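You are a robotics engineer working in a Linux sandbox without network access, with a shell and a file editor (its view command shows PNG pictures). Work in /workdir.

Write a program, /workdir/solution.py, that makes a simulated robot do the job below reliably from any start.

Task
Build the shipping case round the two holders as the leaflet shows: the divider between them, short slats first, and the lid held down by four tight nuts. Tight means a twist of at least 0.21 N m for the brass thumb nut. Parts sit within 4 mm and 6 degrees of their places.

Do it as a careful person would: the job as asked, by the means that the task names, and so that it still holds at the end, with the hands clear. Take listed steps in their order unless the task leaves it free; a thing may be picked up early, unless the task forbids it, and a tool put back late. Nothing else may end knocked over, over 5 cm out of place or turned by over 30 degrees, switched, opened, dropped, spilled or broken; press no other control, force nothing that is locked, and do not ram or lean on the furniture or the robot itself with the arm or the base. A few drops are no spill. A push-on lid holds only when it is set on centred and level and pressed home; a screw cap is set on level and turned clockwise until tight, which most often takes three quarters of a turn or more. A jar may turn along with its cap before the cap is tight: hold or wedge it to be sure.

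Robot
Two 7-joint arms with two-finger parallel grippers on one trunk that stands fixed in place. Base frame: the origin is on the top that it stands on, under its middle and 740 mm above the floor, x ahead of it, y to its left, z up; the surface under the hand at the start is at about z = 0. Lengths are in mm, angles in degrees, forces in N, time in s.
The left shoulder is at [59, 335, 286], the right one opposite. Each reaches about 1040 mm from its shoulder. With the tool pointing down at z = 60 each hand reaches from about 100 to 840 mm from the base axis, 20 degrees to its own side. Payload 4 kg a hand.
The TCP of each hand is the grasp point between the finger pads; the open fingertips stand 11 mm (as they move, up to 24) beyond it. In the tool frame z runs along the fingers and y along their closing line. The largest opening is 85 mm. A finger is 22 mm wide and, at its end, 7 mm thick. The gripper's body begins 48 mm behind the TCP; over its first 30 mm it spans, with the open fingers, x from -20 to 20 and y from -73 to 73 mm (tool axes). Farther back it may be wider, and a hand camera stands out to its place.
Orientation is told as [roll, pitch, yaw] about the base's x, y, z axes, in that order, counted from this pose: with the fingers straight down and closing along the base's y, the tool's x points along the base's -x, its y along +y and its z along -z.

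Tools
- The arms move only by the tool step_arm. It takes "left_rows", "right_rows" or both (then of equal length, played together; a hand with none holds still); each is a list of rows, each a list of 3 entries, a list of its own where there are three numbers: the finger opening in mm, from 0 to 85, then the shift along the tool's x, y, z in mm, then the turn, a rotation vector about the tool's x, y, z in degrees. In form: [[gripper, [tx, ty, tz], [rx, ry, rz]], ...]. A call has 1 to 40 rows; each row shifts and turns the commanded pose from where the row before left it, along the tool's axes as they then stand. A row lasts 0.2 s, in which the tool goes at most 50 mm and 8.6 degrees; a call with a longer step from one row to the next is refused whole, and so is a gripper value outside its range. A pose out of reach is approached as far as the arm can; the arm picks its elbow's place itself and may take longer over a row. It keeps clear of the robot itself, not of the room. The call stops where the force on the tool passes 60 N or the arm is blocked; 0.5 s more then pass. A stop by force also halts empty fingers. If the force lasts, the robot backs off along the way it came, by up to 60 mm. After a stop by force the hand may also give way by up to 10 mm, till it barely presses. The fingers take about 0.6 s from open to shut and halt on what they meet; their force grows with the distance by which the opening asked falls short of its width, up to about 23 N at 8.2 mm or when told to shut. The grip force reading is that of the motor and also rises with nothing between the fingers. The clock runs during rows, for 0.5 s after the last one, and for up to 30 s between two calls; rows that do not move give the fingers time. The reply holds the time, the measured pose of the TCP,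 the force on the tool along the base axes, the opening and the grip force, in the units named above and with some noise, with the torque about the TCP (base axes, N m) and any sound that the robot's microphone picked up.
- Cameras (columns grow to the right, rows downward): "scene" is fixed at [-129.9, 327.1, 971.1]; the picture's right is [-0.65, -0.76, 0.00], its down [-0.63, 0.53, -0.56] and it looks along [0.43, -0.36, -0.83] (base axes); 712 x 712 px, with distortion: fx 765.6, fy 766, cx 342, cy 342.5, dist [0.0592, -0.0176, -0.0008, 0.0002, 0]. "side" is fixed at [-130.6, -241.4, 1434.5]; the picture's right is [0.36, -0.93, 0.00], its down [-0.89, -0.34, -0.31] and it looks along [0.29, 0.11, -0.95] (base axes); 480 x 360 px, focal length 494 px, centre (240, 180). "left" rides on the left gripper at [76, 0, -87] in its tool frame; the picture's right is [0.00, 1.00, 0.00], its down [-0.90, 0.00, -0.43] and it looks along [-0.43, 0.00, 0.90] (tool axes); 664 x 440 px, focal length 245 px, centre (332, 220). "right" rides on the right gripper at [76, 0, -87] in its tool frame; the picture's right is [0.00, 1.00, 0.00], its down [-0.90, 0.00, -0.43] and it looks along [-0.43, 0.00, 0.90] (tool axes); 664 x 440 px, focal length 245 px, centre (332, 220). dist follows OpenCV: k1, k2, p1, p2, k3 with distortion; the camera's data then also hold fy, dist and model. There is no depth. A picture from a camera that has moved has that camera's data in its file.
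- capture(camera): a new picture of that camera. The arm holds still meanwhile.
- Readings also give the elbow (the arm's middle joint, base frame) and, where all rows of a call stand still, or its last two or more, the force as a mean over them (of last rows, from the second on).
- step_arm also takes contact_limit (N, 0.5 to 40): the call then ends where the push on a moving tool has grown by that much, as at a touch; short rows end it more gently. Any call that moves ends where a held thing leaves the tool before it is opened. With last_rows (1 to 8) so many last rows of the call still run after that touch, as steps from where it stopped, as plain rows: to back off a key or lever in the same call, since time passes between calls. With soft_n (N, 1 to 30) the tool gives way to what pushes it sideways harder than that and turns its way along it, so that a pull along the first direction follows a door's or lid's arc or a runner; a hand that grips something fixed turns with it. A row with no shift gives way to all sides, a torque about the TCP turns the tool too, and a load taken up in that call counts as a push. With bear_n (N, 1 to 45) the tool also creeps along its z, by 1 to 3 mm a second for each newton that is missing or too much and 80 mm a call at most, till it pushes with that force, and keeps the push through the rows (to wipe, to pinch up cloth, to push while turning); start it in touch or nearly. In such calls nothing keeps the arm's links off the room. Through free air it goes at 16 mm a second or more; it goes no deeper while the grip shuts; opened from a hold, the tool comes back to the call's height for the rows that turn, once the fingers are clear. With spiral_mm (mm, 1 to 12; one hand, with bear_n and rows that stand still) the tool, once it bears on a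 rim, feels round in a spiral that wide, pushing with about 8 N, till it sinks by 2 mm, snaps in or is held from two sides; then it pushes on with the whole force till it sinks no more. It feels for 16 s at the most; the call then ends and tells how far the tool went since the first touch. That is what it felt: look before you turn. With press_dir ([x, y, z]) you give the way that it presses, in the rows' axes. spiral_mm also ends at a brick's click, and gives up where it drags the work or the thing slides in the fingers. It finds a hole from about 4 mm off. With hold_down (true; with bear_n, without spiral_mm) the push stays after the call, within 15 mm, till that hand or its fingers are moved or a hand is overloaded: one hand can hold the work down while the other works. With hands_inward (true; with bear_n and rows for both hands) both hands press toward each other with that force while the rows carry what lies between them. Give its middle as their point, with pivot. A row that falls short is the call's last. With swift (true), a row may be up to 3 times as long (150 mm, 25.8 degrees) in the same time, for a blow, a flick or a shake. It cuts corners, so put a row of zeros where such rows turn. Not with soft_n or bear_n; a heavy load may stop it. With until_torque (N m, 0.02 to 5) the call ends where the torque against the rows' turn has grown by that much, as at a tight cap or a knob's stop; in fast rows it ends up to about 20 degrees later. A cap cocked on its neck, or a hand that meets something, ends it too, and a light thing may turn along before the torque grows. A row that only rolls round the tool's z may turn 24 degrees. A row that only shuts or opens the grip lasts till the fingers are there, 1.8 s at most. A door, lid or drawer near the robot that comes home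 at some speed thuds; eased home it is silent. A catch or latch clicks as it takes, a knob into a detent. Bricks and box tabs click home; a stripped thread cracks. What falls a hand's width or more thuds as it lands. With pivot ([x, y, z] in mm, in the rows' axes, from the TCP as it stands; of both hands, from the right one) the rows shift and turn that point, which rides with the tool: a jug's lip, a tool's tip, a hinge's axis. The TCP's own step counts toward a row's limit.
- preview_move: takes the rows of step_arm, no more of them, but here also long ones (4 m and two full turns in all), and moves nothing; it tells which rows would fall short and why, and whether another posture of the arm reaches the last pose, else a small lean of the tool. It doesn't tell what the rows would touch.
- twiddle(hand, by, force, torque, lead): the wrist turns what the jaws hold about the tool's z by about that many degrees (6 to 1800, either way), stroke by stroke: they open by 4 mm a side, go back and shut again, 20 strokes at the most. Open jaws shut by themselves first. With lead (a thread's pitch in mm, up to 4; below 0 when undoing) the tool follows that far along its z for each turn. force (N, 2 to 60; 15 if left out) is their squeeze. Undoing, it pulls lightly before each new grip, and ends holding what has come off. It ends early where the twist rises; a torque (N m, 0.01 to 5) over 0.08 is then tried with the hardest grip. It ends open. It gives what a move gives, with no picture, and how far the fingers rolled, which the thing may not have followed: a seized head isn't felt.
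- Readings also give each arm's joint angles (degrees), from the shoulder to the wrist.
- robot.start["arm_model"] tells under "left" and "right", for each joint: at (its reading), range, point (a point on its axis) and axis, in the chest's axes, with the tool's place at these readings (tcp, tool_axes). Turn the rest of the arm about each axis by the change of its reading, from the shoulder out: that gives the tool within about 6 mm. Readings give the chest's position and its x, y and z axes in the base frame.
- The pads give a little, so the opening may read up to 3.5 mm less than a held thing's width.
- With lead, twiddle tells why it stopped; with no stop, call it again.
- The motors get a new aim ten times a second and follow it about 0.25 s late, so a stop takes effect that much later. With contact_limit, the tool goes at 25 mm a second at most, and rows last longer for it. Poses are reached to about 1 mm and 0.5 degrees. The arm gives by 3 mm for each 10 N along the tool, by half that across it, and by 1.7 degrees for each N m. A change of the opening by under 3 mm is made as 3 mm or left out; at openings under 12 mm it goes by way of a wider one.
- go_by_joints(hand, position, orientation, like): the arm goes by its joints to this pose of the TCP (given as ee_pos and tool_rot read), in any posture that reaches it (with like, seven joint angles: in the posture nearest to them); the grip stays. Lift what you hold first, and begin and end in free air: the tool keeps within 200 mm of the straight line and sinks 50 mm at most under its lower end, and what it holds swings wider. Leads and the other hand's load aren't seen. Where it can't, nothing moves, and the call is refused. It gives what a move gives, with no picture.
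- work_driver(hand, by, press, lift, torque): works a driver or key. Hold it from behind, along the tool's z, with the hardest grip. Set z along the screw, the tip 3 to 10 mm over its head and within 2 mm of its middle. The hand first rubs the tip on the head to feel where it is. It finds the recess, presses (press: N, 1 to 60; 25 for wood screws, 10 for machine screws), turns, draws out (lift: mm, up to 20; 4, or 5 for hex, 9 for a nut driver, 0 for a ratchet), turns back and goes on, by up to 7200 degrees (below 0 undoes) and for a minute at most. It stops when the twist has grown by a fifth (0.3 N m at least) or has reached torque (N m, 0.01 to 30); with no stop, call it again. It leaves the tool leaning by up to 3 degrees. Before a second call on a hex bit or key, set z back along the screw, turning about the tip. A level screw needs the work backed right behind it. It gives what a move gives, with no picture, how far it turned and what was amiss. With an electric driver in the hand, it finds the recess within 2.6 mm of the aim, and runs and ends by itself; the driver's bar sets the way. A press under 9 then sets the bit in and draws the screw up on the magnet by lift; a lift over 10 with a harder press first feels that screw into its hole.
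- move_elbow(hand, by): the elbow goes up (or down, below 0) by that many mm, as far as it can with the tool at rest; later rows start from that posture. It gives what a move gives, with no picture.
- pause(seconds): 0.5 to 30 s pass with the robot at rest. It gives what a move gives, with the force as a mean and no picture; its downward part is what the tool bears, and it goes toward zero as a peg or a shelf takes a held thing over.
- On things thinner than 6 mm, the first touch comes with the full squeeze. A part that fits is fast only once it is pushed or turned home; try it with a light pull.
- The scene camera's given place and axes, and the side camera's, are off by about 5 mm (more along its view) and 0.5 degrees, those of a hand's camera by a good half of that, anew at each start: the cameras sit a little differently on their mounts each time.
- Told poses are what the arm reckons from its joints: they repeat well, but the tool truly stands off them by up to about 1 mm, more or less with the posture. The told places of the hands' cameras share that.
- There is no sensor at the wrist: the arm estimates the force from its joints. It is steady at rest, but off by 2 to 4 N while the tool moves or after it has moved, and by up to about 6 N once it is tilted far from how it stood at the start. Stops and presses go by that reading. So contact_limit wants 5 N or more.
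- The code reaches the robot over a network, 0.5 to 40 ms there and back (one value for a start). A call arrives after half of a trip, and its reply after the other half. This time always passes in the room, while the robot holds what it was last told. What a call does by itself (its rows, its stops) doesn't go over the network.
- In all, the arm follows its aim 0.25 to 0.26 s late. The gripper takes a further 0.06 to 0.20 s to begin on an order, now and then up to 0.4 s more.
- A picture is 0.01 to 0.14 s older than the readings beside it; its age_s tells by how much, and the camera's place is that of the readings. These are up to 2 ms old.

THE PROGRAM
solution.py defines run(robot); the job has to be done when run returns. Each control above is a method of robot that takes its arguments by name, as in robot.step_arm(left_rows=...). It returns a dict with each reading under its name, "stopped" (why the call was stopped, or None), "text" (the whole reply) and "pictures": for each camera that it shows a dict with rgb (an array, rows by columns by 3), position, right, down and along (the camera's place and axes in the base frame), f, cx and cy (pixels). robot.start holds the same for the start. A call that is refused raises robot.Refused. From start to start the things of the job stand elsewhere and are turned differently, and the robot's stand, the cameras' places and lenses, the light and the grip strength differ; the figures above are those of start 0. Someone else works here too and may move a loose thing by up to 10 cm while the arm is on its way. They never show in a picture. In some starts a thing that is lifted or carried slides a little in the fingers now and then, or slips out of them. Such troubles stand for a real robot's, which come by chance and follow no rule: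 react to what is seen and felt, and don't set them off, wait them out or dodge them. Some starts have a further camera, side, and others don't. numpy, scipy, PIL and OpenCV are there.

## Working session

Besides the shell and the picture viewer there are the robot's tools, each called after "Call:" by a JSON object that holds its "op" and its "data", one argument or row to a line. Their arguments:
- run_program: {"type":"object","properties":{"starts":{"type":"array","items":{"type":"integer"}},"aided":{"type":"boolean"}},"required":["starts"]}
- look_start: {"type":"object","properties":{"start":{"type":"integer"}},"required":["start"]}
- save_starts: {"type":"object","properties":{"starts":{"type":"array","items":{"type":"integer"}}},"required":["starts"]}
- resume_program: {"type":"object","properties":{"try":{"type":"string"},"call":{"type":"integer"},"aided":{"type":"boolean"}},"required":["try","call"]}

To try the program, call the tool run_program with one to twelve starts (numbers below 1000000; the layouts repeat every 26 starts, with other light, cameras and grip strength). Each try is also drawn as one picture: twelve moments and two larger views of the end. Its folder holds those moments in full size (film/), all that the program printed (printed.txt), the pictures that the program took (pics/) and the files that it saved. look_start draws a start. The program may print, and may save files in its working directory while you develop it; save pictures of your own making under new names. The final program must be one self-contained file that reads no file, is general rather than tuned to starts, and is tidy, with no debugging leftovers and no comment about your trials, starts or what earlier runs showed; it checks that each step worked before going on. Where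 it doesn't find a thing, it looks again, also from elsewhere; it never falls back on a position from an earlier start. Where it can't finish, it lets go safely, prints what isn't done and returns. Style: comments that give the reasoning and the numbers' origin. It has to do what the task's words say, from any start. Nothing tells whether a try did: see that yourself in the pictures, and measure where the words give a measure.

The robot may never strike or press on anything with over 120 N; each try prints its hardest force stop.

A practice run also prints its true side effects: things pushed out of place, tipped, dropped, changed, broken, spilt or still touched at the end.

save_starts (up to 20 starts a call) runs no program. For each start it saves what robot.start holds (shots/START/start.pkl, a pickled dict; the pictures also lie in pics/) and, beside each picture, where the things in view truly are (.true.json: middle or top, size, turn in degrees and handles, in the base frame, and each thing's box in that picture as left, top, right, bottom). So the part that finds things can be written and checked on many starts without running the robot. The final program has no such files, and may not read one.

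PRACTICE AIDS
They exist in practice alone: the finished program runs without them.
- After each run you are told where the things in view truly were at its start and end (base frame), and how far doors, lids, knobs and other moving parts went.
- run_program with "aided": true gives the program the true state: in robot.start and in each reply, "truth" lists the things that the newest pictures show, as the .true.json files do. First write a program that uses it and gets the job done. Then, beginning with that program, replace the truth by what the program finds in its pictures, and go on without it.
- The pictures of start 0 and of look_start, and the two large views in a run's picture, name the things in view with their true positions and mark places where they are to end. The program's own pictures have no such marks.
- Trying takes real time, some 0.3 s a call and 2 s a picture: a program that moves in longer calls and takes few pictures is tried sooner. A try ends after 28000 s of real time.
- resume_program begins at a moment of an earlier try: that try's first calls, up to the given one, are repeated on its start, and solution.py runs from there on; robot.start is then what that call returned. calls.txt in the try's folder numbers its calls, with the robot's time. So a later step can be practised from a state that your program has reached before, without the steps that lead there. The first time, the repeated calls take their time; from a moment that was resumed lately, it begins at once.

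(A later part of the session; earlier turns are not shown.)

```bash
cd /workdir && head -c 29000 dev/p4_job.py
```

```text
# ---------------------------------------------------------------- planning

def pinch(bottom, top, width, tilt):
    """The tool on an upright bar: as deep as 3 mm over its bottom, so that the bar doesn't swing
    in the pads (which are 22 mm wide), and leaning by tilt with the pads centred on the bar."""
    tip = bottom + 3 + 11 * np.sin(np.radians(tilt))
    return pose(-(top - tip) / 2 * np.tan(np.radians(tilt)), 0, tip, pitch=tilt) @ DOWN @ pose(z=-tip_reach(width))


def grasps(shape):
    """Tool poses in the part's frame, each with a cost. A lean of about 20 degrees lifts the camera
    over the part, and lets the arm fold far enough to reach the table beside its own shoulder."""
    turns = [pose(), pose(yaw=180)]
    if shape is HOLDER:                 # by a wide board, which leans outward
        wall = pose(0, 35.6, 140, roll=-HOLDER_TAPER)
        return [(turn @ wall @ flip @ pose(pitch=tilt) @ DOWN, tilt / 30)
                for turn in turns for flip in turns for tilt in (0, 15)]
    if shape is DIVIDER:
        return [(turn @ pose(z=DIVIDER_HEIGHT - 2) @ DOWN, 0) for turn in turns]
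    if shape is NUT:
        return [(pose(yaw=yaw) @ pinch(-0.5, NUT_HEIGHT, shape.width, 0), 0) for yaw in range(0, 360, 20)]
    bottom, top = (LID_THICKNESS, HANDLE_TOP) if shape is LID else (0, SLAT_HEIGHT)
    return [(turn @ pinch(bottom, top, shape.width, tilt), abs(tilt - 20) / 25)
            for turn in turns for tilt in (0, 10, 20, 27, 34)]


class Step:
    """One part to put in. seat is its pose in the case's frame; its underside meets what guides
    it at the height entry, and it is let go at the height release."""

    def __init__(self, shape, seat, entry, release=None):
        self.shape, self.seat, self.entry = shape, seat, entry
        self.release = seat[2, 3] if release is None else release


def leaflet_steps():
    steps = [Step(DIVIDER, pose(z=FLOOR_TOP), RAIL_TOP)]
    steps += [Step(HOLDER, pose(0, side * HOLDER_Y, FLOOR_TOP), BLOCK_TOP) for side in (1, -1)]
    # No finger fits beside the holders, so a slat is let go just over their rims, once the rods
    # are right through it; they guide it the rest of the way.
    free = HOLDER_HEIGHT + FLOOR_TOP - 1
    for layer in range(3):
        z = FLOOR_TOP + 2 * layer * SLAT_HEIGHT
        steps += [Step(SHORT, pose(0, side * ROD_Y, z), ROD_TOP, free) for side in (1, -1)]
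        steps += [Step(LONG, pose(side * ROD_X, 0, z + SLAT_HEIGHT, yaw=90), ROD_TOP, free) for side in (1, -1)]
    steps.append(Step(LID, pose(z=LID_SEAT, yaw=90), ROD_TOP))
    return steps + [Step(NUT, pose(x, y, NUT_SEAT), ROD_TOP, THREAD_TOP) for x, y in RODS]


# x, y, z, pitch and yaw for the left hand, mirrored for the right one. The camera looks on its half
# of the table from all round, which is what shows how it is mounted.
SURVEY = [(400, 470, 270, 25, 10), (500, 400, 320, 15, 70), (420, 430, 290, 0, 150),
          (350, 250, 260, 10, 130), (330, 170, 270, 20, 60), (480, 130, 330, 20, 0)]
# How far a fit may move a part between the flat pads, if it is held fast and if it has slid
STEADY, SLID = (1.0, 0.7, 0.7, 0.3, 0.3, 0.4), (4, 1.0, 3, 0.3, 4, 0.5)
STROKE = 330
LEAST = {CASE: 0.5, DIVIDER: 0.6, HOLDER: 0.55, LID: 0.65, SHORT: 0.7, LONG: 0.7, NUT: 0.5}


# ---------------------------------------------------------------- the job

class Job:
    def __init__(self, robot):
        self.arms = [Arm(robot, "right"), Arm(robot, "left")]
        self.steps = leaflet_steps()    # those still to do
        self.case = None
        self.built = []                 # parts in the case, posed in its frame
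        self.loose = []                 # parts on the table
        self.stale = list(self.arms)    # the arms whose half of the table wants a new look
        self.busy, self.taken_from = None, None
        self.setbacks = 0
        # The arms' columns and the camera mast
        self.fixed = joined(*(box((x - 50, x + 50), (y - 50, y + 50), (0, 340))
                              for x, y, _ in [arm.shoulder for arm in self.arms] + [(0, 0, 0)]))

    # ---- what is where

    def in_case(self):
        return moved(solids_of(self.built), self.case.pose) if self.case else joined()

    def obstacles(self, but=None):
        parts = [part for part in self.loose + [self.case] if part not in (but, None)]
        return joined(solids_of(parts), self.in_case(), self.fixed)

    def make_way_for(self, arm):
        for other in self.arms:
            if other is not arm:
                other.park()

    def survey(self, arm):
        """Looks over the arm's half of the table and notes afresh what lies there."""
        self.make_way_for(arm)
        arm.grip, views = 85.0, []
        for x, y, z, pitch, yaw in SURVEY:
            arm.travel(pose(x, y * arm.side, z, 0, pitch, yaw * arm.side) @ DOWN)
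            views.append(arm.look())
        if not arm.calibrated:
            arm.mount, sightings = calibrate(views)
            if sightings < 25:
                raise Trouble(f"the {arm.name} camera saw too few holes to be calibrated")
            arm.calibrated = True
            for view in views:
                view.camera = view.told @ twist(arm.mount)
        if self.case is None:
            found = detect(CASE, views, (250, 560, -260, 260), 1, least=LEAST[CASE])
            if not found:
                raise Trouble("the case's floor wasn't found")
            self.case = found[0]
            # The leaflet stands behind the case and leans back by 30 degrees.
            x, y = self.case.pose[:2, 3]
            self.fixed = joined(self.fixed, box((0, 5), (-220, 220), (0, 310), pose(x + 97, y, pitch=30)))
        middle = self.case.pose[1, 3]
        region = (110, 660, *sorted((middle - 110 * arm.side, 690 * arm.side)))
        self.loose = [part for part in self.loose if (part.pose[1, 3] - middle) * arm.side < 0]
        # Nuts are small and hide easily, so they are sought once the table is clear.
        shapes = [NUT] if self.steps[0].shape is NUT else [HOLDER, DIVIDER, LID, LONG, SHORT]
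        for shape in shapes:
            count = sum(step.shape is shape for step in self.steps)
            others = [part for part in self.loose if part.shape is not shape]
            solids = joined(solids_of(others), self.in_case(), self.case.solids())
            for part in detect(shape, views, region, count, solids, LEAST[shape]) if count else []:
                self.loose = [old for old in self.loose if old.shape is not shape or apart(old.pose, part.pose) > 12]
                self.loose.append(part)

    def refit(self, part, views):
        """Brings the pose of a part on the table up to date; False if it isn't there."""
        new = fit(part.shape, part.resting(), views, solids=self.obstacles(but=part), reaches=(7, 4, 2.5, 1.5, 1.5))
        if new.support < LEAST[part.shape] - 0.1 or woodenness(new, views, self.obstacles(but=part)) < 0.6:
            return False
        part.pose = new.pose
        return True

    def locate_case(self, views):
        new = fit(CASE, self.case.resting(), views, solids=self.in_case(), reaches=(7, 4, 2.5, 1.5, 1.5))
        if new.support < LEAST[CASE] - 0.1:
            raise Trouble("the case isn't where it was")
        self.case = new

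    def locate_load(self, arm):
        """Takes a picture and finds how the part now lies in the fingers. One picture tells little
        of its swing between the pads, so it counts as unmoved unless another pose fits clearly better."""
        view = arm.look()
        shape, inside = arm.load.shape, [view.in_hand()]
        best = fit(shape, arm.load.pose, inside, STEADY)
        guesses = [arm.load.pose]
        if best.support < 0.7:
            guesses += [pose(dx, 0, dz + 12, pitch=swing) @ pose(z=-12) @ arm.load.pose
                        for dx, dz, swing in itertools.product((-10, 0, 10), (0, 7), (-16, -8, 0, 8, 16))]
        other = max((fit(shape, guess, inside, SLID, reaches=(10, 7, 4, 2.5, 1.5, 1.5)) for guess in guesses),
                    key=lambda part: part.support)
        if other.support > best.support + 0.08:
            best = other
        if best.support < 0.35:
            raise Trouble(f"the {shape.name} can't be made out in the fingers")
        arm.load, view.load = best, best.solids()
        return view

    # ---- taking a part from the table

    def tool_at(self, seat, held, height):
        """The tool's pose that has the held part over its seat, with its underside at that height."""
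        return self.case.pose @ shifted(seat, (height - seat[2, 3]) * Z) @ inverse(held)

    def seats(self, arm, step, held):
        """The part fits either way round (a nut any way): for each way that the arm can manage in
        this grip, its cost, the tool's yaw and the seat."""
        options = []
        solids = joined(self.in_case(), self.fixed)
        for yaw in range(0, 360, step.shape.period or 20):
            seat = step.seat @ pose(yaw=yaw)
            low, high = (self.tool_at(seat, held, z) for z in (step.release, TRAVEL_Z + 10))
            strain = max(arm.strain(low), arm.strain(high))
            if strain < 1 and clearance(carry(low, gripper_points(round(step.shape.width) + 8)), solids) > 0.5:
                options.append((3 * strain ** 12, arm.yaw(high), seat))
        return options

    @staticmethod
    def easiest(seats, yaw):
        """Cost and pose of the best of the seats for a tool that comes from this yaw."""
        return min(((cost + abs(there - yaw) / 400, seat) for cost, there, seat in seats),
                   key=lambda option: option[0], default=(np.inf, None))

    def plan(self, step):
        """The arm, part, grasp and finger opening that do the step with most room to spare."""
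        plans = []
        for arm in self.arms:
            parts = [part for part in self.loose if part.shape is step.shape
                     and (part.pose[1, 3] - self.case.pose[1, 3]) * arm.side > -110]
            for grasp, cost in grasps(step.shape) if parts and arm.calibrated else []:
                seats = self.seats(arm, step, inverse(grasp))
                for part in parts if seats else []:
                    tool, solids = part.pose @ grasp, self.obstacles(but=part)
                    strain = max(arm.strain(tool), arm.strain(shifted(tool, TRAVEL_Z * Z)))
                    effort = cost + 3 * strain ** 12 + self.easiest(seats, arm.yaw(tool))[0]
                    effort += 2 * (step.shape is NUT and step.seat[1, 3] * arm.side < 0)    # each hand its own rods
                    for spare in (20, 13, 8, 6) if strain < 1 else ():
                        opening = round(step.shape.width) + spare
                        room = min(clearance(carry(tool, gripper_points(opening)), solids), spare / 2)
                        if room > -2:   # the fingers' tapered backs may nudge a neighbour that little
                            plans.append((effort + 7 / (room + 2.5), arm, part, grasp, opening))
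        return min(plans, key=lambda plan: plan[0])[1:] if plans else None

    def pick(self, arm, part, grasp, opening):
        """The part may have been moved since it was last seen, so it is found again from high up,
        from just over it, and once more between the open fingers."""
        def still_there(views):
            if not self.refit(part, views):
                raise Trouble(f"the {part.shape.name} isn't where it was")

        arm.grip = float(opening)
        hover = shifted(part.pose @ grasp, 42 * Z)
        arm.travel(arm.aloft(hover))
        views = [arm.look()]
        still_there(views)
        if arm.tool[2, 3] > hover[2, 3] + 20:
            arm.move(shifted(part.pose @ grasp, 42 * Z))
            views.append(arm.look())
            still_there(views[-1:])
            still_there(views)
        if arm.feel(part.pose @ grasp):
            raise Trouble(f"the fingers met something on the way down to the {part.shape.name}")
        still_there([arm.look()] + views[-1:])
        if np.linalg.norm((part.pose @ grasp - arm.tool)[:3, 3]) > 1.2:
            arm.feel(part.pose @ grasp)
        arm.set_grip(0)
        if abs(arm.opening - part.shape.width) > 2.5:
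            arm.set_grip(opening)
            raise Trouble(f"the fingers didn't close on the {part.shape.name}")
        self.loose.remove(part)
        self.taken_from = part.pose
        # Closing has squared the part to the pads; only its place in their plane is as it was.
        x, _, z, _, swing, _ = untwist(inverse(arm.tool) @ part.pose @ grasp)
        arm.load = Part(part.shape, pose(x, 0, z, pitch=swing) @ inverse(grasp))
        arm.move(shifted(arm.tool, 25 * Z), arm.aloft(arm.tool))

    # ---- putting it in

    def vantages(self, arm, view, hover):
        """Poses near hover from which, with that from hover itself, the camera sees all four rods
        past the fingers and their load."""
        rods = carry(self.case.pose, [(x, y, z) for x, y in RODS for z in np.linspace(40, ROD_TOP - 2, 24)])
        corners = carry(arm.load.pose, 1.25 * arm.load.shape.feet)

        def sight(tool):
            there = view.from_tool(tool)
            return (there.sees(rods, self.in_case()) / np.linalg.norm(rods - there.eye, axis=1)).reshape(4, -1).sum(1)

        tools = [shifted(hover, shift) for shift in itertools.product(*[(-150, -100, -50, 0, 50, 100, 150)] * 2, (15, 70))]
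        tools = [tool for tool in tools if arm.strain(tool) < 0.97
                 and clearance(carry(tool, np.vstack([gripper_points(20), corners])), self.fixed) > 30]
        sights, seen, chosen = [sight(tool) for tool in tools], sight(hover), []
        while tools and len(chosen) < 2 and (not chosen or seen.min() < 0.02):
            k = np.argmax([np.sum(np.sqrt(seen + more)) for more in sights])
            chosen.append(tools[k])
            seen = seen + sights[k]
        return sorted(chosen, key=lambda tool: apart(tool, arm.tool))

    def misfit(self, arm, seat):
        """How far the held part's feet are off their places sideways, and their heights."""
        feet = carry(inverse(self.case.pose) @ arm.tool @ arm.load.pose, arm.load.shape.feet)
        return np.linalg.norm((feet - carry(seat, arm.load.shape.feet))[:, :2], axis=1).max(), feet[:, 2]

    def line_up(self, arm, step):
        """Brings the held part to just over where it begins to engage; gives the seat aimed at."""
        view = self.locate_load(arm)
        _, seat = self.easiest(self.seats(arm, step, arm.load.pose), arm.yaw(arm.tool))
        if seat is None:
            raise Trouble(f"the {step.shape.name} can't be brought to its place in this grip")
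        views = []
        for tool in self.vantages(arm, view, self.tool_at(seat, arm.load.pose, TRAVEL_Z)):
            arm.travel(tool)
            views.append(arm.look())
        self.locate_case(views)
        arm.travel(self.tool_at(seat, arm.load.pose, TRAVEL_Z))
        self.locate_case(views + [self.locate_load(arm)])
        if step.entry < ROD_TOP:
            if arm.feel(self.tool_at(seat, arm.load.pose, step.entry + 16)):
                raise Trouble(f"the {step.shape.name} met something on its way down")
            self.locate_load(arm)
        # The joints stick by about 0.6 mm, so the aim is corrected in short moves that all go down.
        for gap in (9, 5, 3, 2):
            arm.feel(self.tool_at(seat, arm.load.pose, step.entry + gap))
            if gap < 9 and self.misfit(arm, seat)[0] < 0.8:
                break
        return seat

    def insert(self, arm, step):
        """Lowers the held part onto what guides it and lets go; False if it didn't engage."""
        seat = self.line_up(arm, step)
        drops = step.release > step.seat[2, 3]
        arm.feel(self.tool_at(seat, arm.load.pose, step.release - (0 if drops else 3)))
        self.locate_load(arm)
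        off, heights = self.misfit(arm, seat)
        if off > 4 or heights.max() > step.release + (5 if step.shape is NUT else 8 if drops else 4):
            arm.feel(arm.aloft(arm.tool), 2 * TOUCH)
            return False
        arm.load = None
        arm.set_grip(step.shape.width + 8)
        arm.move(arm.aloft(shifted(arm.tool, 30 * Z)))
        check = fit(step.shape, self.case.pose @ shifted(step.seat, (THREAD_TOP - NUT_SEAT) * Z * (step.shape is NUT)), [arm.look()], (1.5, 1.5, 1, 0.5, 0.5, 1), self.in_case())
        return True

    # ---- the nuts

    @staticmethod
    def holds_fast(arm):
        """Turns the nut with the full grip, in small steps. Once it stands still, its corners (it is 2 mm
        wider over them, every 45 degrees) force the pads apart: then it has had all the twist that
        the fingers can give. Gives the greatest twist read, or None if the nut just turned on."""
        idle, twists = arm.twist, []
        arm.set_grip(0)
        narrowest = arm.opening
        for _ in range(14):
            arm.roll(6, THREAD_PITCH)
            twists.append(arm.twist - idle)
            if arm.opening > narrowest + 1.2:
                return max(twists)
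            narrowest = min(narrowest, arm.opening)
        return None

    def screw_on(self, arm, seat, turns):
        """Runs the nut at this seat down by about that many turns and tightens it. Strokes as
        long as the wrist's range take less than half of twiddle's time."""
        over = self.case.pose @ seat @ pinch(0.5, NUT_HEIGHT, NUT.width, 0)
        first_yaw = arm.middle_yaw(over) + STROKE / 2 + 8 * arm.side
        over = pose(*over[:3, 3], yaw=first_yaw) @ DOWN
        arm.grip = NUT.width + 9
        arm.travel(shifted(over, 35 * Z))
        rose = False
        for stroke in range(12):
            if arm.feel(over):
                raise Trouble("the fingers met something beside the nut")
            if rose or stroke * STROKE >= 360 * turns - STROKE / 2:
                twist_read = self.holds_fast(arm)
                if twist_read is not None:
                    break
            else:
                arm.set_grip(0)
            if abs(arm.opening - NUT.width - 1) > 3:
                raise Trouble("the nut isn't on its rod")
            # The twist reading is noisy by up to 0.2 N m, so nothing less can end a stroke.
            rose = arm.roll(STROKE - (first_yaw - arm.yaw(arm.tool)), THREAD_PITCH, until_torque=0.25)
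            arm.set_grip(NUT.width + 9)
            arm.roll(-((first_yaw - arm.yaw(arm.tool)) % 360))
        else:
            raise Trouble("the nut doesn't get tight")
        arm.set_grip(NUT.width + 9)
        arm.move(shifted(arm.tool, 35 * Z))
        check = fit(NUT, self.case.pose @ seat, [arm.look()], (1.5, 1.5, 3, 0.5, 0.5, 1))
        print(f"nut tight, twist {twist_read:.2f} N m")

    # ---- the whole job

    def do_step(self, step):
        plan = self.plan(step)
        if plan is None:
            raise Trouble(f"no {step.shape.name} to be had")
        arm = self.busy = plan[0]
        self.make_way_for(arm)
        self.pick(*plan)
        if not any(self.insert(arm, step) for _ in range(4)):
            raise Trouble(f"the {step.shape.name} doesn't go in")
        if step.shape is NUT:
            self.screw_on(arm, step.seat, (THREAD_TOP - NUT_SEAT) / THREAD_PITCH)
        self.built.append(Part(step.shape, step.seat))
        self.steps.remove(step)
        if step.shape is LID:
            self.stale = list(self.arms)

    def put_back(self, arm):
        """Sets the held part down where it was taken from."""
        tool = self.taken_from @ inverse(arm.load.pose)
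        arm.travel(shifted(tool, 35 * Z))
        arm.feel(shifted(tool, -2 * Z))
        width, arm.load = arm.load.shape.width, None
        arm.set_grip(width + 8)

    def recover(self):
        """Empties the hands and lifts them, ready for a new look round."""
        self.setbacks += 1
        self.stale = sorted(self.arms, key=lambda arm: arm is not self.busy)
        for arm in self.arms:
            if arm.load:
                self.put_back(arm)
            if arm.opening < 3:
                arm.set_grip(20)
            arm.feel(arm.aloft(arm.tool), 3 * TOUCH)

    def attempt(self):
        try:
            while self.stale:
                self.survey(self.stale[0])
                del self.stale[0]
            self.do_step(self.steps[0])
        except Trouble as trouble:
            print(f"Looking again: {trouble}.")
            self.recover()

    def run(self):
        while self.steps and self.setbacks < 12:
            self.attempt()
        for arm in self.arms:
            arm.park()


def run(robot):
    Job(robot).run()
```

```bash
cd /workdir && cat dev/tail.py && cat dev/build.py && cat dev/lab.py && cat dev/lg && cat dev/t3.py && ls runs | tail -12 && ls dev
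```

```text
# ================================================================ debugging (dev builds only)
import pickle, time, traceback, os, base64
_LOG = open("log.txt", "w"); _FITS = []; _VIEWS = []; _T0 = time.time()
_SHAPES = {s.name: s for s in globals().values() if isinstance(s, Shape)}
def _say(*a):
    print(*a, file=_LOG); _LOG.flush()
def _fmt(T, tool=False):
    return "(%.1f %.1f %.1f | %.1f %.1f %.1f)" % (*T[:3, 3], *angles(T @ DOWN if tool else T))

class _Proxy:
    def __init__(s, robot, n):
        s._r, s.n, s.start, s.Refused, s.t = robot, n, robot.start, robot.Refused, 0
    def __getattr__(s, name):
        def call(**kw):
            s.n += 1; t0 = time.time()
            out = getattr(s._r, name)(**kw)
            if name == "capture": return out
            if name == "preview_move": _say("#%d preview" % s.n, out["text"][:600]); return out
            h = kw.get("hand") or ("left" if "left_rows" in kw else "right")
            s.t = out["time"]
            extra = [l for l in out["text"].split("\n") if l.startswith("heard") or (name != "step_arm" and not l.startswith(("left", "right", "chest", "time")))]
            _say("#%d t%.1f r%.1f %s %s" % (s.n, s.t, time.time() - t0, name, h), {k: (len(v) if k.endswith("rows") else np.round(v, 1).tolist() if isinstance(v, list) else v) for k, v in kw.items() if k != "hand"}, out[h + "_ee_pos"], out[h + "_tool_rot"],
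                 "F", out[h + "_ft_force"], "M", out[h + "_moment"], "w", out[h + "_grip_width"], "q", np.round(out[h + "_joint angles"]).astype(int).tolist(), (out["stopped"] or "")[:150], extra or "")
            return out
        return call

_look = Arm.look
def _look2(self):
    v = _look(self); v.id = self.robot.n
    _VIEWS.append(dict(id=v.id, hand=self.name, told=v.told, holder=self.holder, mount=self.mount.copy(), opening=v.opening, load=v.load))
    return v
Arm.look = _look2
_fit = fit; _quiet = [0]; _steady = [0]
def fit(shape, guess, views, *a, **k):
    p = _fit(shape, guess, views, *a, **k)
    if not _quiet[0] and shape.name != "hole":
        inh = bool(np.allclose(views[0].tool, np.eye(4)))
        if inh and a[0] is STEADY: _steady[0] = len(_FITS)
        _FITS.append(dict(shape=shape.name, guess=guess, pose=p.pose, support=p.support, views=[v.id for v in views], in_hand=inh, a=a, k=k))
        if not (inh and a[0] is SLID and not np.allclose(guess, _FITS[_steady[0]]["guess"])): _say("   fit%d" % (len(_FITS) - 1), shape.name, "hand" if inh else "", [v.id for v in views], _fmt(p.pose), "moved", np.round(untwist(inverse(guess) @ p.pose), 1).tolist(), "s%.2f" % p.support)
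    return p
_detect = detect
def detect(shape, *a, **k):
    _quiet[0] += 1; t = time.time()
    try: ps = _detect(shape, *a, **k)
    finally: _quiet[0] -= 1
    _say("   detect", shape.name, "%.1fs" % (time.time() - t), *[_fmt(p.pose) + "s%.2f" % p.support for p in ps])
    return ps
_calibrate = calibrate
def calibrate(views):
    m = _calibrate(views); _say("   calibrate", np.round(m[0], 2), m[1]); return m
_misfit = Job.misfit
def _misfit2(self, *a):
    m = _misfit(self, *a); _say("   misfit %.2f" % m[0], np.round(m[1], 1)); return m
Job.misfit = _misfit2
_ll = Job.locate_load
def _ll2(self, arm):
    v = _ll(self, arm)
    if not np.allclose(arm.load.pose, _FITS[_steady[0]]["pose"]): _say("   SLID to", _fmt(arm.load.pose), "s%.2f" % arm.load.support)
    return v
Job.locate_load = _ll2
_tinit = Trouble.__init__
def _tinit2(self, *a):
    _tinit(self, *a); _say("!! TROUBLE", *a)
Trouble.__init__ = _tinit2

def _pp(p): return p and (p.shape.name, p.pose, p.support)
def _up(p): return p and Part(_SHAPES[p[0]], p[1], p[2])
def _dump(job):
    d = {k: v for k, v in vars(job).items() if k not in ("arms", "steps", "case", "built", "loose", "robot", "stale", "busy")}
    d["stale"] = [job.arms.index(a) for a in job.stale]; d["busy"] = job.busy and job.arms.index(job.busy)
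    return dict(rest=d, left=len(job.steps), case=_pp(job.case), built=list(map(_pp, job.built)), loose=list(map(_pp, job.loose)),
                arms=[{k: (_pp(v) if k == "load" else v) for k, v in vars(a).items() if k != "robot"} for a in job.arms])
def _restore(robot, d):
    job = Job.__new__(Job); vars(job).update(d["rest"]); job.robot = robot
    job.steps = leaflet_steps()[-d["left"]:]; job.case = _up(d["case"]); job.built = list(map(_up, d["built"])); job.loose = list(map(_up, d["loose"]))
    job.arms = []
    for a in d["arms"]:
        arm = Arm.__new__(Arm); vars(arm).update(a); arm.robot = robot; arm.load = _up(a["load"]); arm.read(robot.start); job.arms.append(arm)
    job.stale = [job.arms[k] for k in getattr(job, "stale", [0, 1])]; job.busy = None if getattr(job, "busy", None) is None else job.arms[job.busy]
    job.setbacks = 0
    return job
_STATES = {}
def _mark(job, what):
    n = job.arms[0].robot.n; _STATES[n] = _dump(job)
    _say("== call %d real %.0fs:" % (n, time.time() - _T0), what)
def _marked(name):
    f = getattr(Job, name)
    def g(self, *a, **k):
        _mark(self, "%s, %d steps left, next %s" % (name, len(self.steps), self.steps[0].shape.name if self.steps else "")); return f(self, *a, **k)
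    setattr(Job, name, g)
for _n in ("do_step", "survey", "insert", "screw_on"):
    if hasattr(Job, _n): _marked(_n)

_RESUME = None
def experiment(job): job.run()
#EXPERIMENT
def run(robot):
    job = None
    try:
        if _RESUME:
            n, d = pickle.loads(base64.b64decode(_RESUME)); proxy = _Proxy(robot, n); job = _restore(proxy, d)
        else:
            proxy = _Proxy(robot, 0); job = Job(proxy)
        experiment(job)
    except Exception:
        traceback.print_exc(); _say(traceback.format_exc())
    finally:
        if job: _mark(job, "end")
        pickle.dump(dict(fits=_FITS, views=_VIEWS, states=_STATES), open("log.pkl", "wb"))
        print("end: real %.0f s, robot %.0f s, %d calls, %d steps left" % (time.time() - _T0, proxy.t, proxy.n, len(job.steps)))
"""build.py [final | debug [RUN CALL] [exp=FILE]]"""
import sys, pickle, base64, glob
d='/workdir/dev/'
src=''.join(open(d+f).read() for f in ('p1_geometry.py','p2_vision.py','p3_arm.py','p4_job.py'))
args=[a for a in sys.argv[1:] if '=' not in a]; opts=dict(a.split('=') for a in sys.argv[1:] if '=' in a)
if args and args[0]=='debug':
    tail=open(d+'tail.py').read()
    if len(args)>2:
        S=pickle.load(open(glob.glob('/workdir/runs/%03d_start%s/log.pkl'%(int(args[1].partition('_')[0]),args[1].partition('_')[2] or '*'))[0],'rb'))['states']; n=int(args[2])
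        tail=tail.replace('_RESUME = None','_RESUME = %r'%base64.b64encode(pickle.dumps((n,S[n]))))
    if 'exp' in opts: tail=tail.replace('#EXPERIMENT',open(d+opts['exp']).read())
    src+=tail
open('/workdir/solution.py','w').write(src)
compile(src,'solution.py','exec'); print(len(src.split('\n')),'lines')
"""offline helpers: R=Run(8); R.view(id), R.show([fit numbers])"""
import pickle,glob,json,sys,time
exec(''.join(open('/workdir/dev/'+f).read() for f in ('p1_geometry.py','p2_vision.py','p3_arm.py','p4_job.py')))
np.set_printoptions(suppress=True,precision=2,linewidth=200)
SH={s.name:s for s in list(globals().values()) if isinstance(s,Shape)}
def fmt(T): return "(%.1f %.1f %.1f | %.1f %.1f %.1f)" % (*T[:3, 3], *angles(T))
class Run:
    def __init__(s,n):
        n,_,st=str(n).partition('_'); s.dir=glob.glob(f'/workdir/runs/{int(n):03d}_start'+(st or '*'))[0]; d=pickle.load(open(s.dir+'/log.pkl','rb'))
        s.fits,s.states=d['fits'],d['states']; s.views={v['id']:v for v in d['views']}
        s.mounts={}
        for v in d['views']: s.mounts[v['hand']]=v['mount']
        s.files=sorted(glob.glob(s.dir+'/pics/*.png'),key=lambda f:int(f.split('/')[-1].split('_')[0]))
        s.files=[f for f in s.files if not f.split('/')[-1].startswith('000')][-len(s.views):]
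        s.file=dict(zip(sorted(s.views),s.files))
    def view(s,i,mount=None):
        v=s.views[i]; T=v['told']
        pic=dict(rgb=cv2.imread(s.file[i])[...,::-1],f=245.,cx=332.,cy=220.,position=T[:3,3],right=T[:3,0],down=T[:3,1],along=T[:3,2])
        w=View(pic,v['holder'],s.mounts[v['hand']] if mount is None else mount,v['opening'],v['load']); w.id=i; w.rgb=pic['rgb']; return w
    def fit_views(s,k):
        f=s.fits[k]; return [s.view(i).in_hand() if f['in_hand'] else s.view(i) for i in f['views']]
    def refit(s,k,**kw):
        f=s.fits[k]; return fit(SH[f['shape']],f['guess'],s.fit_views(k),*f['a'],**{**f['k'],**kw})
    def draw(s,k,which=-1,size=660,part=None):
        f=s.fits[k]; solids=f['k'].get('solids',f['a'][1] if len(f['a'])>1 else ())
        return overlay(s.fit_views(k)[which],SH[f['shape']],f['pose'] if part is None else part.pose,solids,size,'fit%d'%k)
def overlay(v,shape,T,solids=(),size=660,tag=''):
    rows=usable_edges(v,shape.edges,T,solids)
    if not len(rows): return cv2.resize(v.rgb[...,::-1],(size,size))
    _,px,n=trace(v,rows,T); off,st=find_steps(v,px,n,1.5)
    c=(px.min(0)+px.max(0))/2; h=max((px.max(0)-px.min(0)).max()/2+15,40); z=size/2/h
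    M=np.array([[z,0,size/2-z*c[0]],[0,z,size/2-z*c[1]]]); im=cv2.warpAffine(np.ascontiguousarray(v.rgb[...,::-1]),M,(size,size),flags=cv2.INTER_CUBIC)
    for p,o,t in zip(px,off,st):
        q=M@np.r_[p,1]; cv2.circle(im,tuple(int(a*16) for a in q),24,(0,255,0) if t>5 and abs(o)<.7 else (0,0,255) if t>5 else (255,0,0),-1,cv2.LINE_AA,4)
    cv2.putText(im,'%s v%d'%(tag,v.id),(5,20),0,.6,(0,255,255),2); return im
def sheet(ims,n=3,out='/workdir/tmp/a.jpg'):
    ims=list(ims)
    while len(ims)%n: ims.append(ims[0]*0)
    cv2.imwrite(out,np.vstack([np.hstack(ims[i:i+n]) for i in range(0,len(ims),n)]))
if __name__=='__main__':
    R=Run(sys.argv[1])
    if sys.argv[2]=='v':
        ims=[]
        for i in map(int,sys.argv[3:]):
            im=cv2.imread(R.file[i]); cv2.putText(im,str(i),(5,25),0,.8,(0,0,255),2); ims.append(im)
        sheet(ims,min(3,len(ims)) if len(ims)!=4 else 2)
    else: sheet([R.draw(*map(int,k.split(':'))) for k in sys.argv[2:]],min(3,len(sys.argv)-2))
#!/bin/bash
# lg RUN_START PATTERN BEFORE AFTER [max]
r=${1%_*}; s=${1#*_}
grep -m ${5:-99} -B$3 -A$4 -- "$2" /workdir/runs/$(printf %03d $r)_start$s/log.txt | sed -E "s/ M \[[^]]*\]//; s/step_arm //; s/'(left|right)_rows': //; s/'contact_limit': /cl/; s/; the commanded pose.*//; s/ r[0-9.]+ / /" | cut -c1-${W:-210}
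import pickle,json,glob,time,sys
exec(''.join(open('/workdir/dev/'+f).read() for f in ('p1_geometry.py','p2_vision.py','p3_arm.py','p4_job.py')))
class R: pass
names={'case floor':CASE,'short slat':SHORT,'long slat':LONG,'waxed holder':HOLDER,'card divider':DIVIDER}
for i in map(int,sys.argv[1:]):
    r=R(); r.start=pickle.load(open(f'/workdir/shots/{i}/start.pkl','rb')); job=Job(r)
    th={}
    for f in glob.glob(f'/workdir/shots/{i}/pics/*.true.json'):
        for t in json.load(open(f))['things']: th[t['name'],tuple(t['centre'])]=t
    for t in th.values():
        sh=names[t['name']]; yaw=t['yaw']+(90 if (sh is CASE) else 0)+(90 if sh is HOLDER and t['size'][0]<t['size'][1] else 0)
        p=Part(sh,pose(*t['centre'][:2],sh.rest,yaw=yaw))
        if sh is CASE: job.case=p
        else: job.loose.append(p)
    x,y=job.case.pose[:2,3]; job.loose.append(Part(LID,pose(220,y,yaw=90)))
    job.fixed = joined(job.fixed, box((0, 5), (-220, 220), (0, 310), pose(x + 97, y, pitch=30)))
    for a in job.arms: a.calibrated=True
    out=[]; t=time.time()
    for st in list(job.steps[:-4]):
        pl=job.plan(st)
        if pl is None: out.append(st.shape.name[:2]+':NONE'+str([(*q.pose[:2,3].tolist(),round(angles(q.pose)[2])) for q in job.loose if q.shape is st.shape]))
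        else:
            arm,part,g,op=pl; tool=part.pose@g; c,seat=job.easiest(job.seats(arm,st,inverse(g)),arm.yaw(tool)); pt=job.tool_at(seat,inverse(g),st.release)
            room=clearance(carry(tool,gripper_points(op)),job.obstacles(but=part))
            out.append('%s:%s t%.0f y%.0f>%.0f s%.2f/%.2f o%d r%.0f'%(st.shape.name[:2],arm.name[0],angles(tool@DOWN)[1],arm.yaw(tool),arm.yaw(pt),arm.strain(tool),arm.strain(pt),op,min(room,99)))
            job.loose.remove(part)
        job.built.append(Part(st.shape,st.seat)); job.steps.remove(st)
    print(i,'y0',y,'%.0fs'%(time.time()-t),' | '.join(o for o in out if 'NONE' in o or max(map(float,o.split(' s')[1].split()[0].split('/')))>.95 or int(o.split(' r')[-1])<3))
011_start0
012_start0
013_start0
014_start0
015_start0
016_start0
017_start1
017_start2
017_start3
017_start4
017_start5
017_start6
base.py
build.py
cal1.py
cal2.py
e1.py
e2.py
geo.py
he0.pkl
lab.py
ld0.py
lg
meas.py
meas2.py
mont.py
nonuts.py
p1_geometry.py
p2_vision.py
p3_arm.py
p4_job.py
t1.py
t2.py
t3.py
tail.py
```

```bash
cd /workdir && python3 - <<'E'
import pickle, numpy as np
s=pickle.load(open('shots/0/start.pkl','rb'))
print(s.keys())
import pprint
for k in ('left','right'):
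    pprint.pprint(s['arm_model'][k], width=160)
print(s['text'][:3000])
E
```

```text
dict_keys(['stopped', 'text', 'time', 'left_ee_pos', 'left_tool_rot', 'left_ft_force', 'left_moment', 'left_grip_width', 'left_gripper_force', 'left_joint angles', 'left_elbow', 'right_ee_pos', 'right_tool_rot', 'right_ft_force', 'right_moment', 'right_grip_width', 'right_gripper_force', 'right_joint angles', 'right_elbow', 'chest position', 'chest axes', 'pictures', 'arm_model'])
{'at': [-11.92, 20.45, -49.01, 92.25, 15.88, 74.59, 140.4],
 'axis': [[0.0, 0.0, -1.0],
          [-0.2065, 0.9784, 0.0],
          [0.3419, 0.0722, 0.937],
          [0.5566, 0.7878, -0.2638],
          [0.7432, -0.614, -0.2658],
          [0.637, 0.7709, 0.0],
          [0.0, 0.0001, -1.0]],
 'point': [[60.0, 330.0, -128.3],
           [58.9, 335.3, 0.0],
           [129.5, 356.7, 197.2],
           [197.9, 366.8, 396.0],
           [349.2, 233.8, 342.2],
           [427.8, 168.7, 314.1],
           [427.7, 168.5, 146.6]],
 'range': [[-175.0, 175.0], [-126.0, 126.0], [-175.0, 175.0], [2.0, 145.0], [-175.0, 175.0], [-117.0, 117.0], [-175.0, 175.0]],
 'slides': [False, False, False, False, False, False, False],
 'tcp': [427.7, 168.5, 4.6],
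 'tool_axes': [[-1.0, -0.0005, 0.0], [-0.0005, 1.0, 0.0], [0.0, 0.0001, -1.0]]}
{'at': [-39.72, 38.49, -82.83, 90.91, 38.36, 84.78, 134.78],
 'axis': [[0.0, 0.0, 1.0],
          [0.639, 0.7692, 0.0],
          [-0.4788, 0.3977, -0.7827],
          [-0.5176, 0.5922, 0.6176],
          [-0.7014, -0.707, 0.0901],
          [-0.7099, 0.7043, -0.0007],
          [-0.0011, -0.0001, 1.0]],
 'point': [[60.0, -330.0, -128.3],
           [56.6, -334.1, 0.0],
           [153.2, -422.7, 164.7],
           [250.7, -502.6, 333.3],
           [393.6, -351.5, 318.4],
           [467.7, -276.5, 308.9],
           [467.8, -276.3, 141.4]],
 'range': [[-175.0, 175.0], [-126.0, 126.0], [-175.0, 175.0], [2.0, 145.0], [-175.0, 175.0], [-117.0, 117.0], [-175.0, 175.0]],
 'slides': [False, False, False, False, False, False, False],
 'tcp': [467.9, -276.3, -0.6],
 'tool_axes': [[-1.0, -0.0003, -0.0011], [-0.0003, 1.0, 0.0001], [0.0011, 0.0001, -1.0]]}
time: 0.0
left_ee_pos: [427.6, 168.7, 290.5]
left_tool_rot: [0.0, 0.0, 0.1]
left_ft_force: [0.0, 0.0, 0.0]
left_moment: [0.0, 0.0, 0.0]
left_grip_width: 85.1
left_gripper_force: 0.0
left_joint angles: [-11.9, 20.5, -49.0, 92.3, 15.9, 74.6, 140.4]
left_elbow: [198.1, 367.0, 682.0]
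right_ee_pos: [468.0, -276.2, 285.2]
right_tool_rot: [0.0, -0.1, 0.0]
right_ft_force: [0.0, 0.0, 0.0]
right_moment: [0.0, 0.0, 0.0]
right_grip_width: 85.1
right_gripper_force: 0.1
right_joint angles: [-39.7, 38.5, -82.8, 90.9, 38.4, 84.8, 134.8]
right_elbow: [250.9, -503.0, 618.8]
chest position: [-0.0, -0.1, 285.9]
chest axes: [[1.0, 0.0004, 0.0], [-0.0004, 1.0, 0.0], [0.0, 0.0, 1.0]]
```

```bash
cd /workdir && W=250 dev/lg 17_1 "TROUBLE" 14 3 2; echo ------; W=250 dev/lg 17_3 "TROUBLE" 12 3 2; ls runs/017_start3 runs/017_start3/film | head -40
```

```text
#115 t188.3 right {1, cl8} [385.9, 109.6, 230.9] [-0.1, 27.1, -177.2] F [1.3, -0.5, -1.1] w 17.9 q [75, 28, 13, 92, 23, 50, -75]  
   misfit 0.69 [201.6 201.8]
#116 t190.4 right {8, cl8} [384.9, 108.3, 197.3] [0.1, 27.5, -177.1] F [1.3, 0.2, -0.7] w 17.9 q [76, 30, 14, 95, 25, 45, -78]  
   fit55 short slat hand [117] (-7.7 -0.2 29.5 | 180.0 -27.2 -0.0) moved [-0.3, -0.0, 0.1, 0.0, -0.0, -0.0] s0.94
   fit56 short slat hand [117] (-7.8 -0.3 30.6 | 179.9 -26.1 0.1) moved [0.1, 0.1, -1.0, -0.0, -1.1, -0.1] s0.96
   misfit 1.23 [168.6 167.8]
#118 t191.9 right {1} [384.9, 108.2, 197.7] [0.1, 27.5, -177.1] F [1.3, 0.3, -0.1] w 26.0 q [76, 30, 14, 95, 25, 45, -78]  ['heard: thud']
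#119 t192.6 right {1} [384.9, 109.0, 243.7] [0.0, 27.4, -177.1] F [-0.7, -0.7, -0.9] w 26.0 q [76, 27, 13, 91, 24, 52, -75]  
   fit57 short slat  [120] (392.9 108.5 11.2 | -0.1 0.0 3.0) moved [0.3, -0.7, -0.3, 0.0, -0.0, 0.1] s0.74
== call 120 real 275s: do_step, 16 steps left, next short slat
#121 t198.1 right {23} [252.4, -252.8, 244.5] [0.2, 19.8, 1.1] F [0.0, 0.8, 2.1] w 26.0 q [-47, 23, -80, 115, 12, 78, 141]  
   fit58 short slat  [122] (248.6 -253.2 -0.1 | 0.0 0.0 1.4) moved [0.3, -0.4, -0.1, 0.0, 0.0, 0.1] s1.00
#123 t199.8 right {5} [252.7, -254.2, 70.8] [-0.4, 20.2, 1.4] F [-0.4, 0.5, 0.6] w 26.0 q [-24, 43, -55, 130, 34, 49, 124]  
   fit59 short slat  [124] (249.5 -254.2 0.5 | 0.0 -0.0 -1.2) moved [0.8, -1.0, 0.5, -0.0, -0.0, -2.6] s0.21
!! TROUBLE the short slat isn't where it was
#125 t207.6 right {36, cl24} [252.8, -253.7, 243.2] [-0.4, 20.0, 1.4] F [1.7, 2.4, -0.7] w 26.0 q [-46, 24, -80, 115, 13, 78, 140]  
#126 t208.3 left {1, cl24} [419.1, 499.1, 301.0] [0.0, -0.3, 40.1] F [-0.2, 0.3, 0.2] w 14.0 q [-62, 19, -51, 92, 16, 76, 149]  
== call 126 real 290s: survey, 16 steps left, next short slat
--
#242 t360.7 right {5} [203.0, -451.9, 72.1] [-0.6, 19.9, -13.5] F [-1.9, 2.0, 0.6] w 38.1 q [100, -49, 110, 137, 52, 62, 135]  
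   fit113 short slat  [243] (198.4 -449.8 -0.5 | 0.0 -0.0 166.8) moved [-0.4, -0.1, -0.5, 0.0, -0.0, 0.0] s0.97
   fit114 short slat  [241, 243] (198.3 -449.8 -0.5 | 0.0 0.0 166.8) moved [0.1, 0.0, -0.5, 0.0, 0.0, -0.0] s0.97
#244 t363.3 right {10, cl8} [203.6, -451.6, 28.2] [-0.1, 19.9, -13.3] F [-1.5, 1.9, 2.1] w 38.1 q [104, -56, 118, 138, 62, 58, 129]  
   fit115 short slat  [245, 243] (198.4 -449.7 -0.6 | 0.0 0.1 166.9) moved [-0.1, -0.1, -0.6, 0.0, 0.1, 0.0] s0.93
#246 t364.1 right {1, cl8} [203.2, -450.5, 29.8] [-0.1, 19.8, -12.7] F [-1.3, 1.6, 1.4] w 38.1 q [105, -55, 118, 139, 62, 58, 129]  
#247 t365.2 right {1} [203.2, -450.5, 29.8] [-0.1, 19.8, -12.7] F [-1.4, 1.9, 1.5] w 17.9 q [105, -55, 118, 139, 62, 58, 129]  
#248 t367.1 right {7} [203.2, -451.3, 247.3] [-0.1, 19.8, -12.7] F [-0.2, 1.5, 0.5] w 17.9 q [77, -34, 78, 121, 26, 88, 154]  
== call 248 real 502s: insert, 12 steps left, next short slat
   fit116 short slat hand [249] (-5.6 -0.3 30.4 | 179.9 -19.9 0.2) moved [0.2, 0.3, -0.1, -0.0, -0.0, -0.2] s0.88
   fit117 short slat hand [249] (-5.5 -0.1 32.0 | 179.9 -21.4 0.3) moved [0.8, 0.1, -1.5, -0.0, 1.5, -0.3] s0.88
#250 t370.5 right {12} [445.5, -68.6, 263.6] [0.1, 20.0, 2.1] F [1.7, 2.0, 1.8] w 17.9 q [176, -59, 94, 68, 41, 106, 114]  
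#251 t371.4 right {3} [445.5, -69.5, 275.5] [0.2, 19.8, 2.1] F [-0.2, 1.6, 0.5] w 17.9 q [176, -58, 94, 66, 41, 108, 115]  
#253 t372.2 right {1} [445.6, -68.8, 274.0] [0.7, 19.7, 2.3] F [-0.2, 2.6, 0.9] w 17.9 q [175, -58, 94, 67, 41, 107, 115]  
!! TROUBLE the right hand didn't get where it was sent: out of reach
#254 t374.7 right {16} [224.9, -411.9, 251.8] [-0.3, 19.6, -11.4] F [-0.3, 1.8, -0.6] w 17.9 q [101, -58, 62, 120, 31, 104, 115]  
#255 t375.8 right {3} [225.6, -411.8, 301.7] [-0.3, 19.6, -11.9] F [-0.2, 3.4, 1.5] w 17.9 q [99, -54, 57, 113, 26, 109, 116]  
#257 t378.5 right {7} [203.6, -450.0, 64.1] [0.3, 19.9, -12.8] F [0.3, 0.8, 1.8] w 17.9 q [98, -65, 96, 137, 59, 78, 122]  
------
   calibrate [ 1.07 -0.91  6.38 -0.33 -0.03  0.1 ] 72
   detect holder 5.1s
   detect divider 1.0s (470.7 264.5 5.2 | 0.0 0.0 104.5)s0.89
   detect lid 11.2s (191.9 -22.1 0.6 | 0.1 -0.1 100.5)s0.99
   detect long slat 6.1s (247.6 330.3 -0.4 | 0.0 0.0 178.0)s1.00 (269.2 257.5 -0.2 | -0.1 -0.0 179.5)s1.00 (303.7 165.0 0.0 | 0.2 0.1 9.4)s1.00 (310.9 220.0 -0.2 | 0.1 0.0 0.8)s1.00 (225.5 421.2 -0.4 | 0.1 0.0 177.6)s1.00 (299.1 370.3 -0.6 | 0.1 -0.0
   detect short slat 2.9s
== call 26 real 116s: do_step, 20 steps left, next divider
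#27 t63.4 left {11} [418.5, 500.5, 300.7] [-0.3, -0.1, 40.3] F [2.9, -0.6, -0.3] w 85.1 q [-74, 29, -74, 92, 28, 80, 137]  
#28 t67.1 right {16} [451.5, -391.8, 226.7] [0.1, -0.3, -154.6] F [0.2, 0.1, 0.6] w 26.4 q [-12, 17, -3, 102, 1, 61, 33]  
   fit0 divider  [29] (451.9 -391.6 6.1 | 0.0 0.0 25.2) moved [0.6, -0.2, 0.1, 0.0, 0.0, -0.1] s0.58
#30 t67.9 right {1} [452.3, -391.0, 186.7] [0.3, 0.4, -154.5] F [-0.4, 0.1, 0.7] w 26.4 q [-12, 20, -3, 106, 2, 53, 33]  
   fit1 divider  [31] (445.3 -394.5 6.0 | 0.0 -0.0 27.6) moved [-7.2, 0.2, -0.0, 0.0, -0.0, 2.3] s0.42
!! TROUBLE the divider isn't where it was
#32 t70.9 right {12, cl24} [452.0, -391.7, 241.8] [0.3, 0.4, -154.5] F [0.2, 0.8, 0.5] w 26.4 q [-12, 16, -4, 101, 1, 63, 34]  
#33 t71.7 left {1, cl24} [418.7, 500.0, 300.8] [-0.3, -0.1, 40.3] F [2.7, -0.7, -0.2] w 85.1 q [-73, 29, -74, 92, 28, 81, 137]  
== call 33 real 146s: survey, 20 steps left, next divider
--
#325 t461.7 right {5} [198.9, -461.1, 70.5] [-0.1, 34.4, 20.3] F [0.5, 1.1, -0.1] w 38.0 q [-57, 62, -70, 131, 55, 84, 143]  
   fit165 short slat  [326] (191.4 -462.6 -0.6 | -0.0 -0.0 20.1) moved [0.1, -0.0, -0.6, -0.0, -0.0, 0.0] s0.97
   fit166 short slat  [324, 326] (191.4 -462.5 -0.6 | 0.0 -0.0 20.1) moved [-0.0, 0.0, -0.6, 0.0, -0.0, 0.0] s0.99
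#327 t464.3 right {10, cl8} [199.2, -460.7, 29.2] [-0.1, 33.8, 20.2] F [1.0, 0.4, 1.2] w 38.0 q [-55, 67, -64, 132, 62, 80, 140]  
   fit167 short slat  [328, 326] (191.4 -462.5 -0.8 | -0.0 -0.1 20.2) moved [0.1, 0.1, -0.8, -0.0, -0.1, 0.0] s0.94
#329 t465.1 right {1, cl8} [198.2, -460.2, 28.0] [-0.2, 33.7, 20.2] F [0.9, 0.4, 1.0] w 38.0 q [-55, 67, -64, 132, 62, 80, 139]  
#330 t466.2 right {1} [198.2, -460.1, 27.9] [-0.2, 33.7, 20.2] F [0.8, 0.4, 1.2] w 18.2 q [-55, 67, -64, 132, 62, 80, 139]  
#331 t468.2 right {7} [198.5, -458.8, 247.2] [-0.2, 33.7, 20.2] F [2.1, 0.3, 0.1] w 18.2 q [-72, 42, -93, 119, 34, 103, 161]  
== call 331 real 687s: insert, 8 steps left, next short slat
   fit168 short slat hand [332] (-9.9 0.4 28.1 | -180.0 33.8 -179.9) moved [-0.1, 0.4, -0.1, -0.0, -0.1, -0.1] s0.85
   fit169 short slat hand [332] (-9.6 0.5 30.0 | -179.9 35.7 -179.8) moved [-1.5, 0.5, -1.6, -0.0, -1.9, -0.2] s0.88
#333 t470.3 right {26} [175.0, -331.2, 231.2] [-7.0, 25.6, -12.8] F [6.3, -9.0, -0.8] w 44.6 q [-71, 25, -92, 126, 14, 81, 136] stopped in row 8 (right hand): the arm was blocked
!! TROUBLE the right hand didn't get where it was sent: stopped in row 8 (right hand): the arm was blocked
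#334 t471.4 right {11} [176.1, -358.2, 252.8] [-5.5, 28.2, -7.4] F [0.3, 0.3, -1.1] w 0.0 q [-75, 29, -96, 123, 17, 89, 141] stopped in row 3 (right hand): the held thing left the tool
!! TROUBLE the short slat slipped out of the fingers
Traceback (most recent call last):
runs/017_start3:
calls.txt
film
film.png
log.pkl
log.txt
pics
printed.txt
solution.py

runs/017_start3/film:
00_0s.png
01_17s.png
02_63s.png
03_81s.png
04_115s.png
05_148s.png
06_194s.png
07_230s.png
08_283s.png
09_332s.png
10_411s.png
11_471s.png
```

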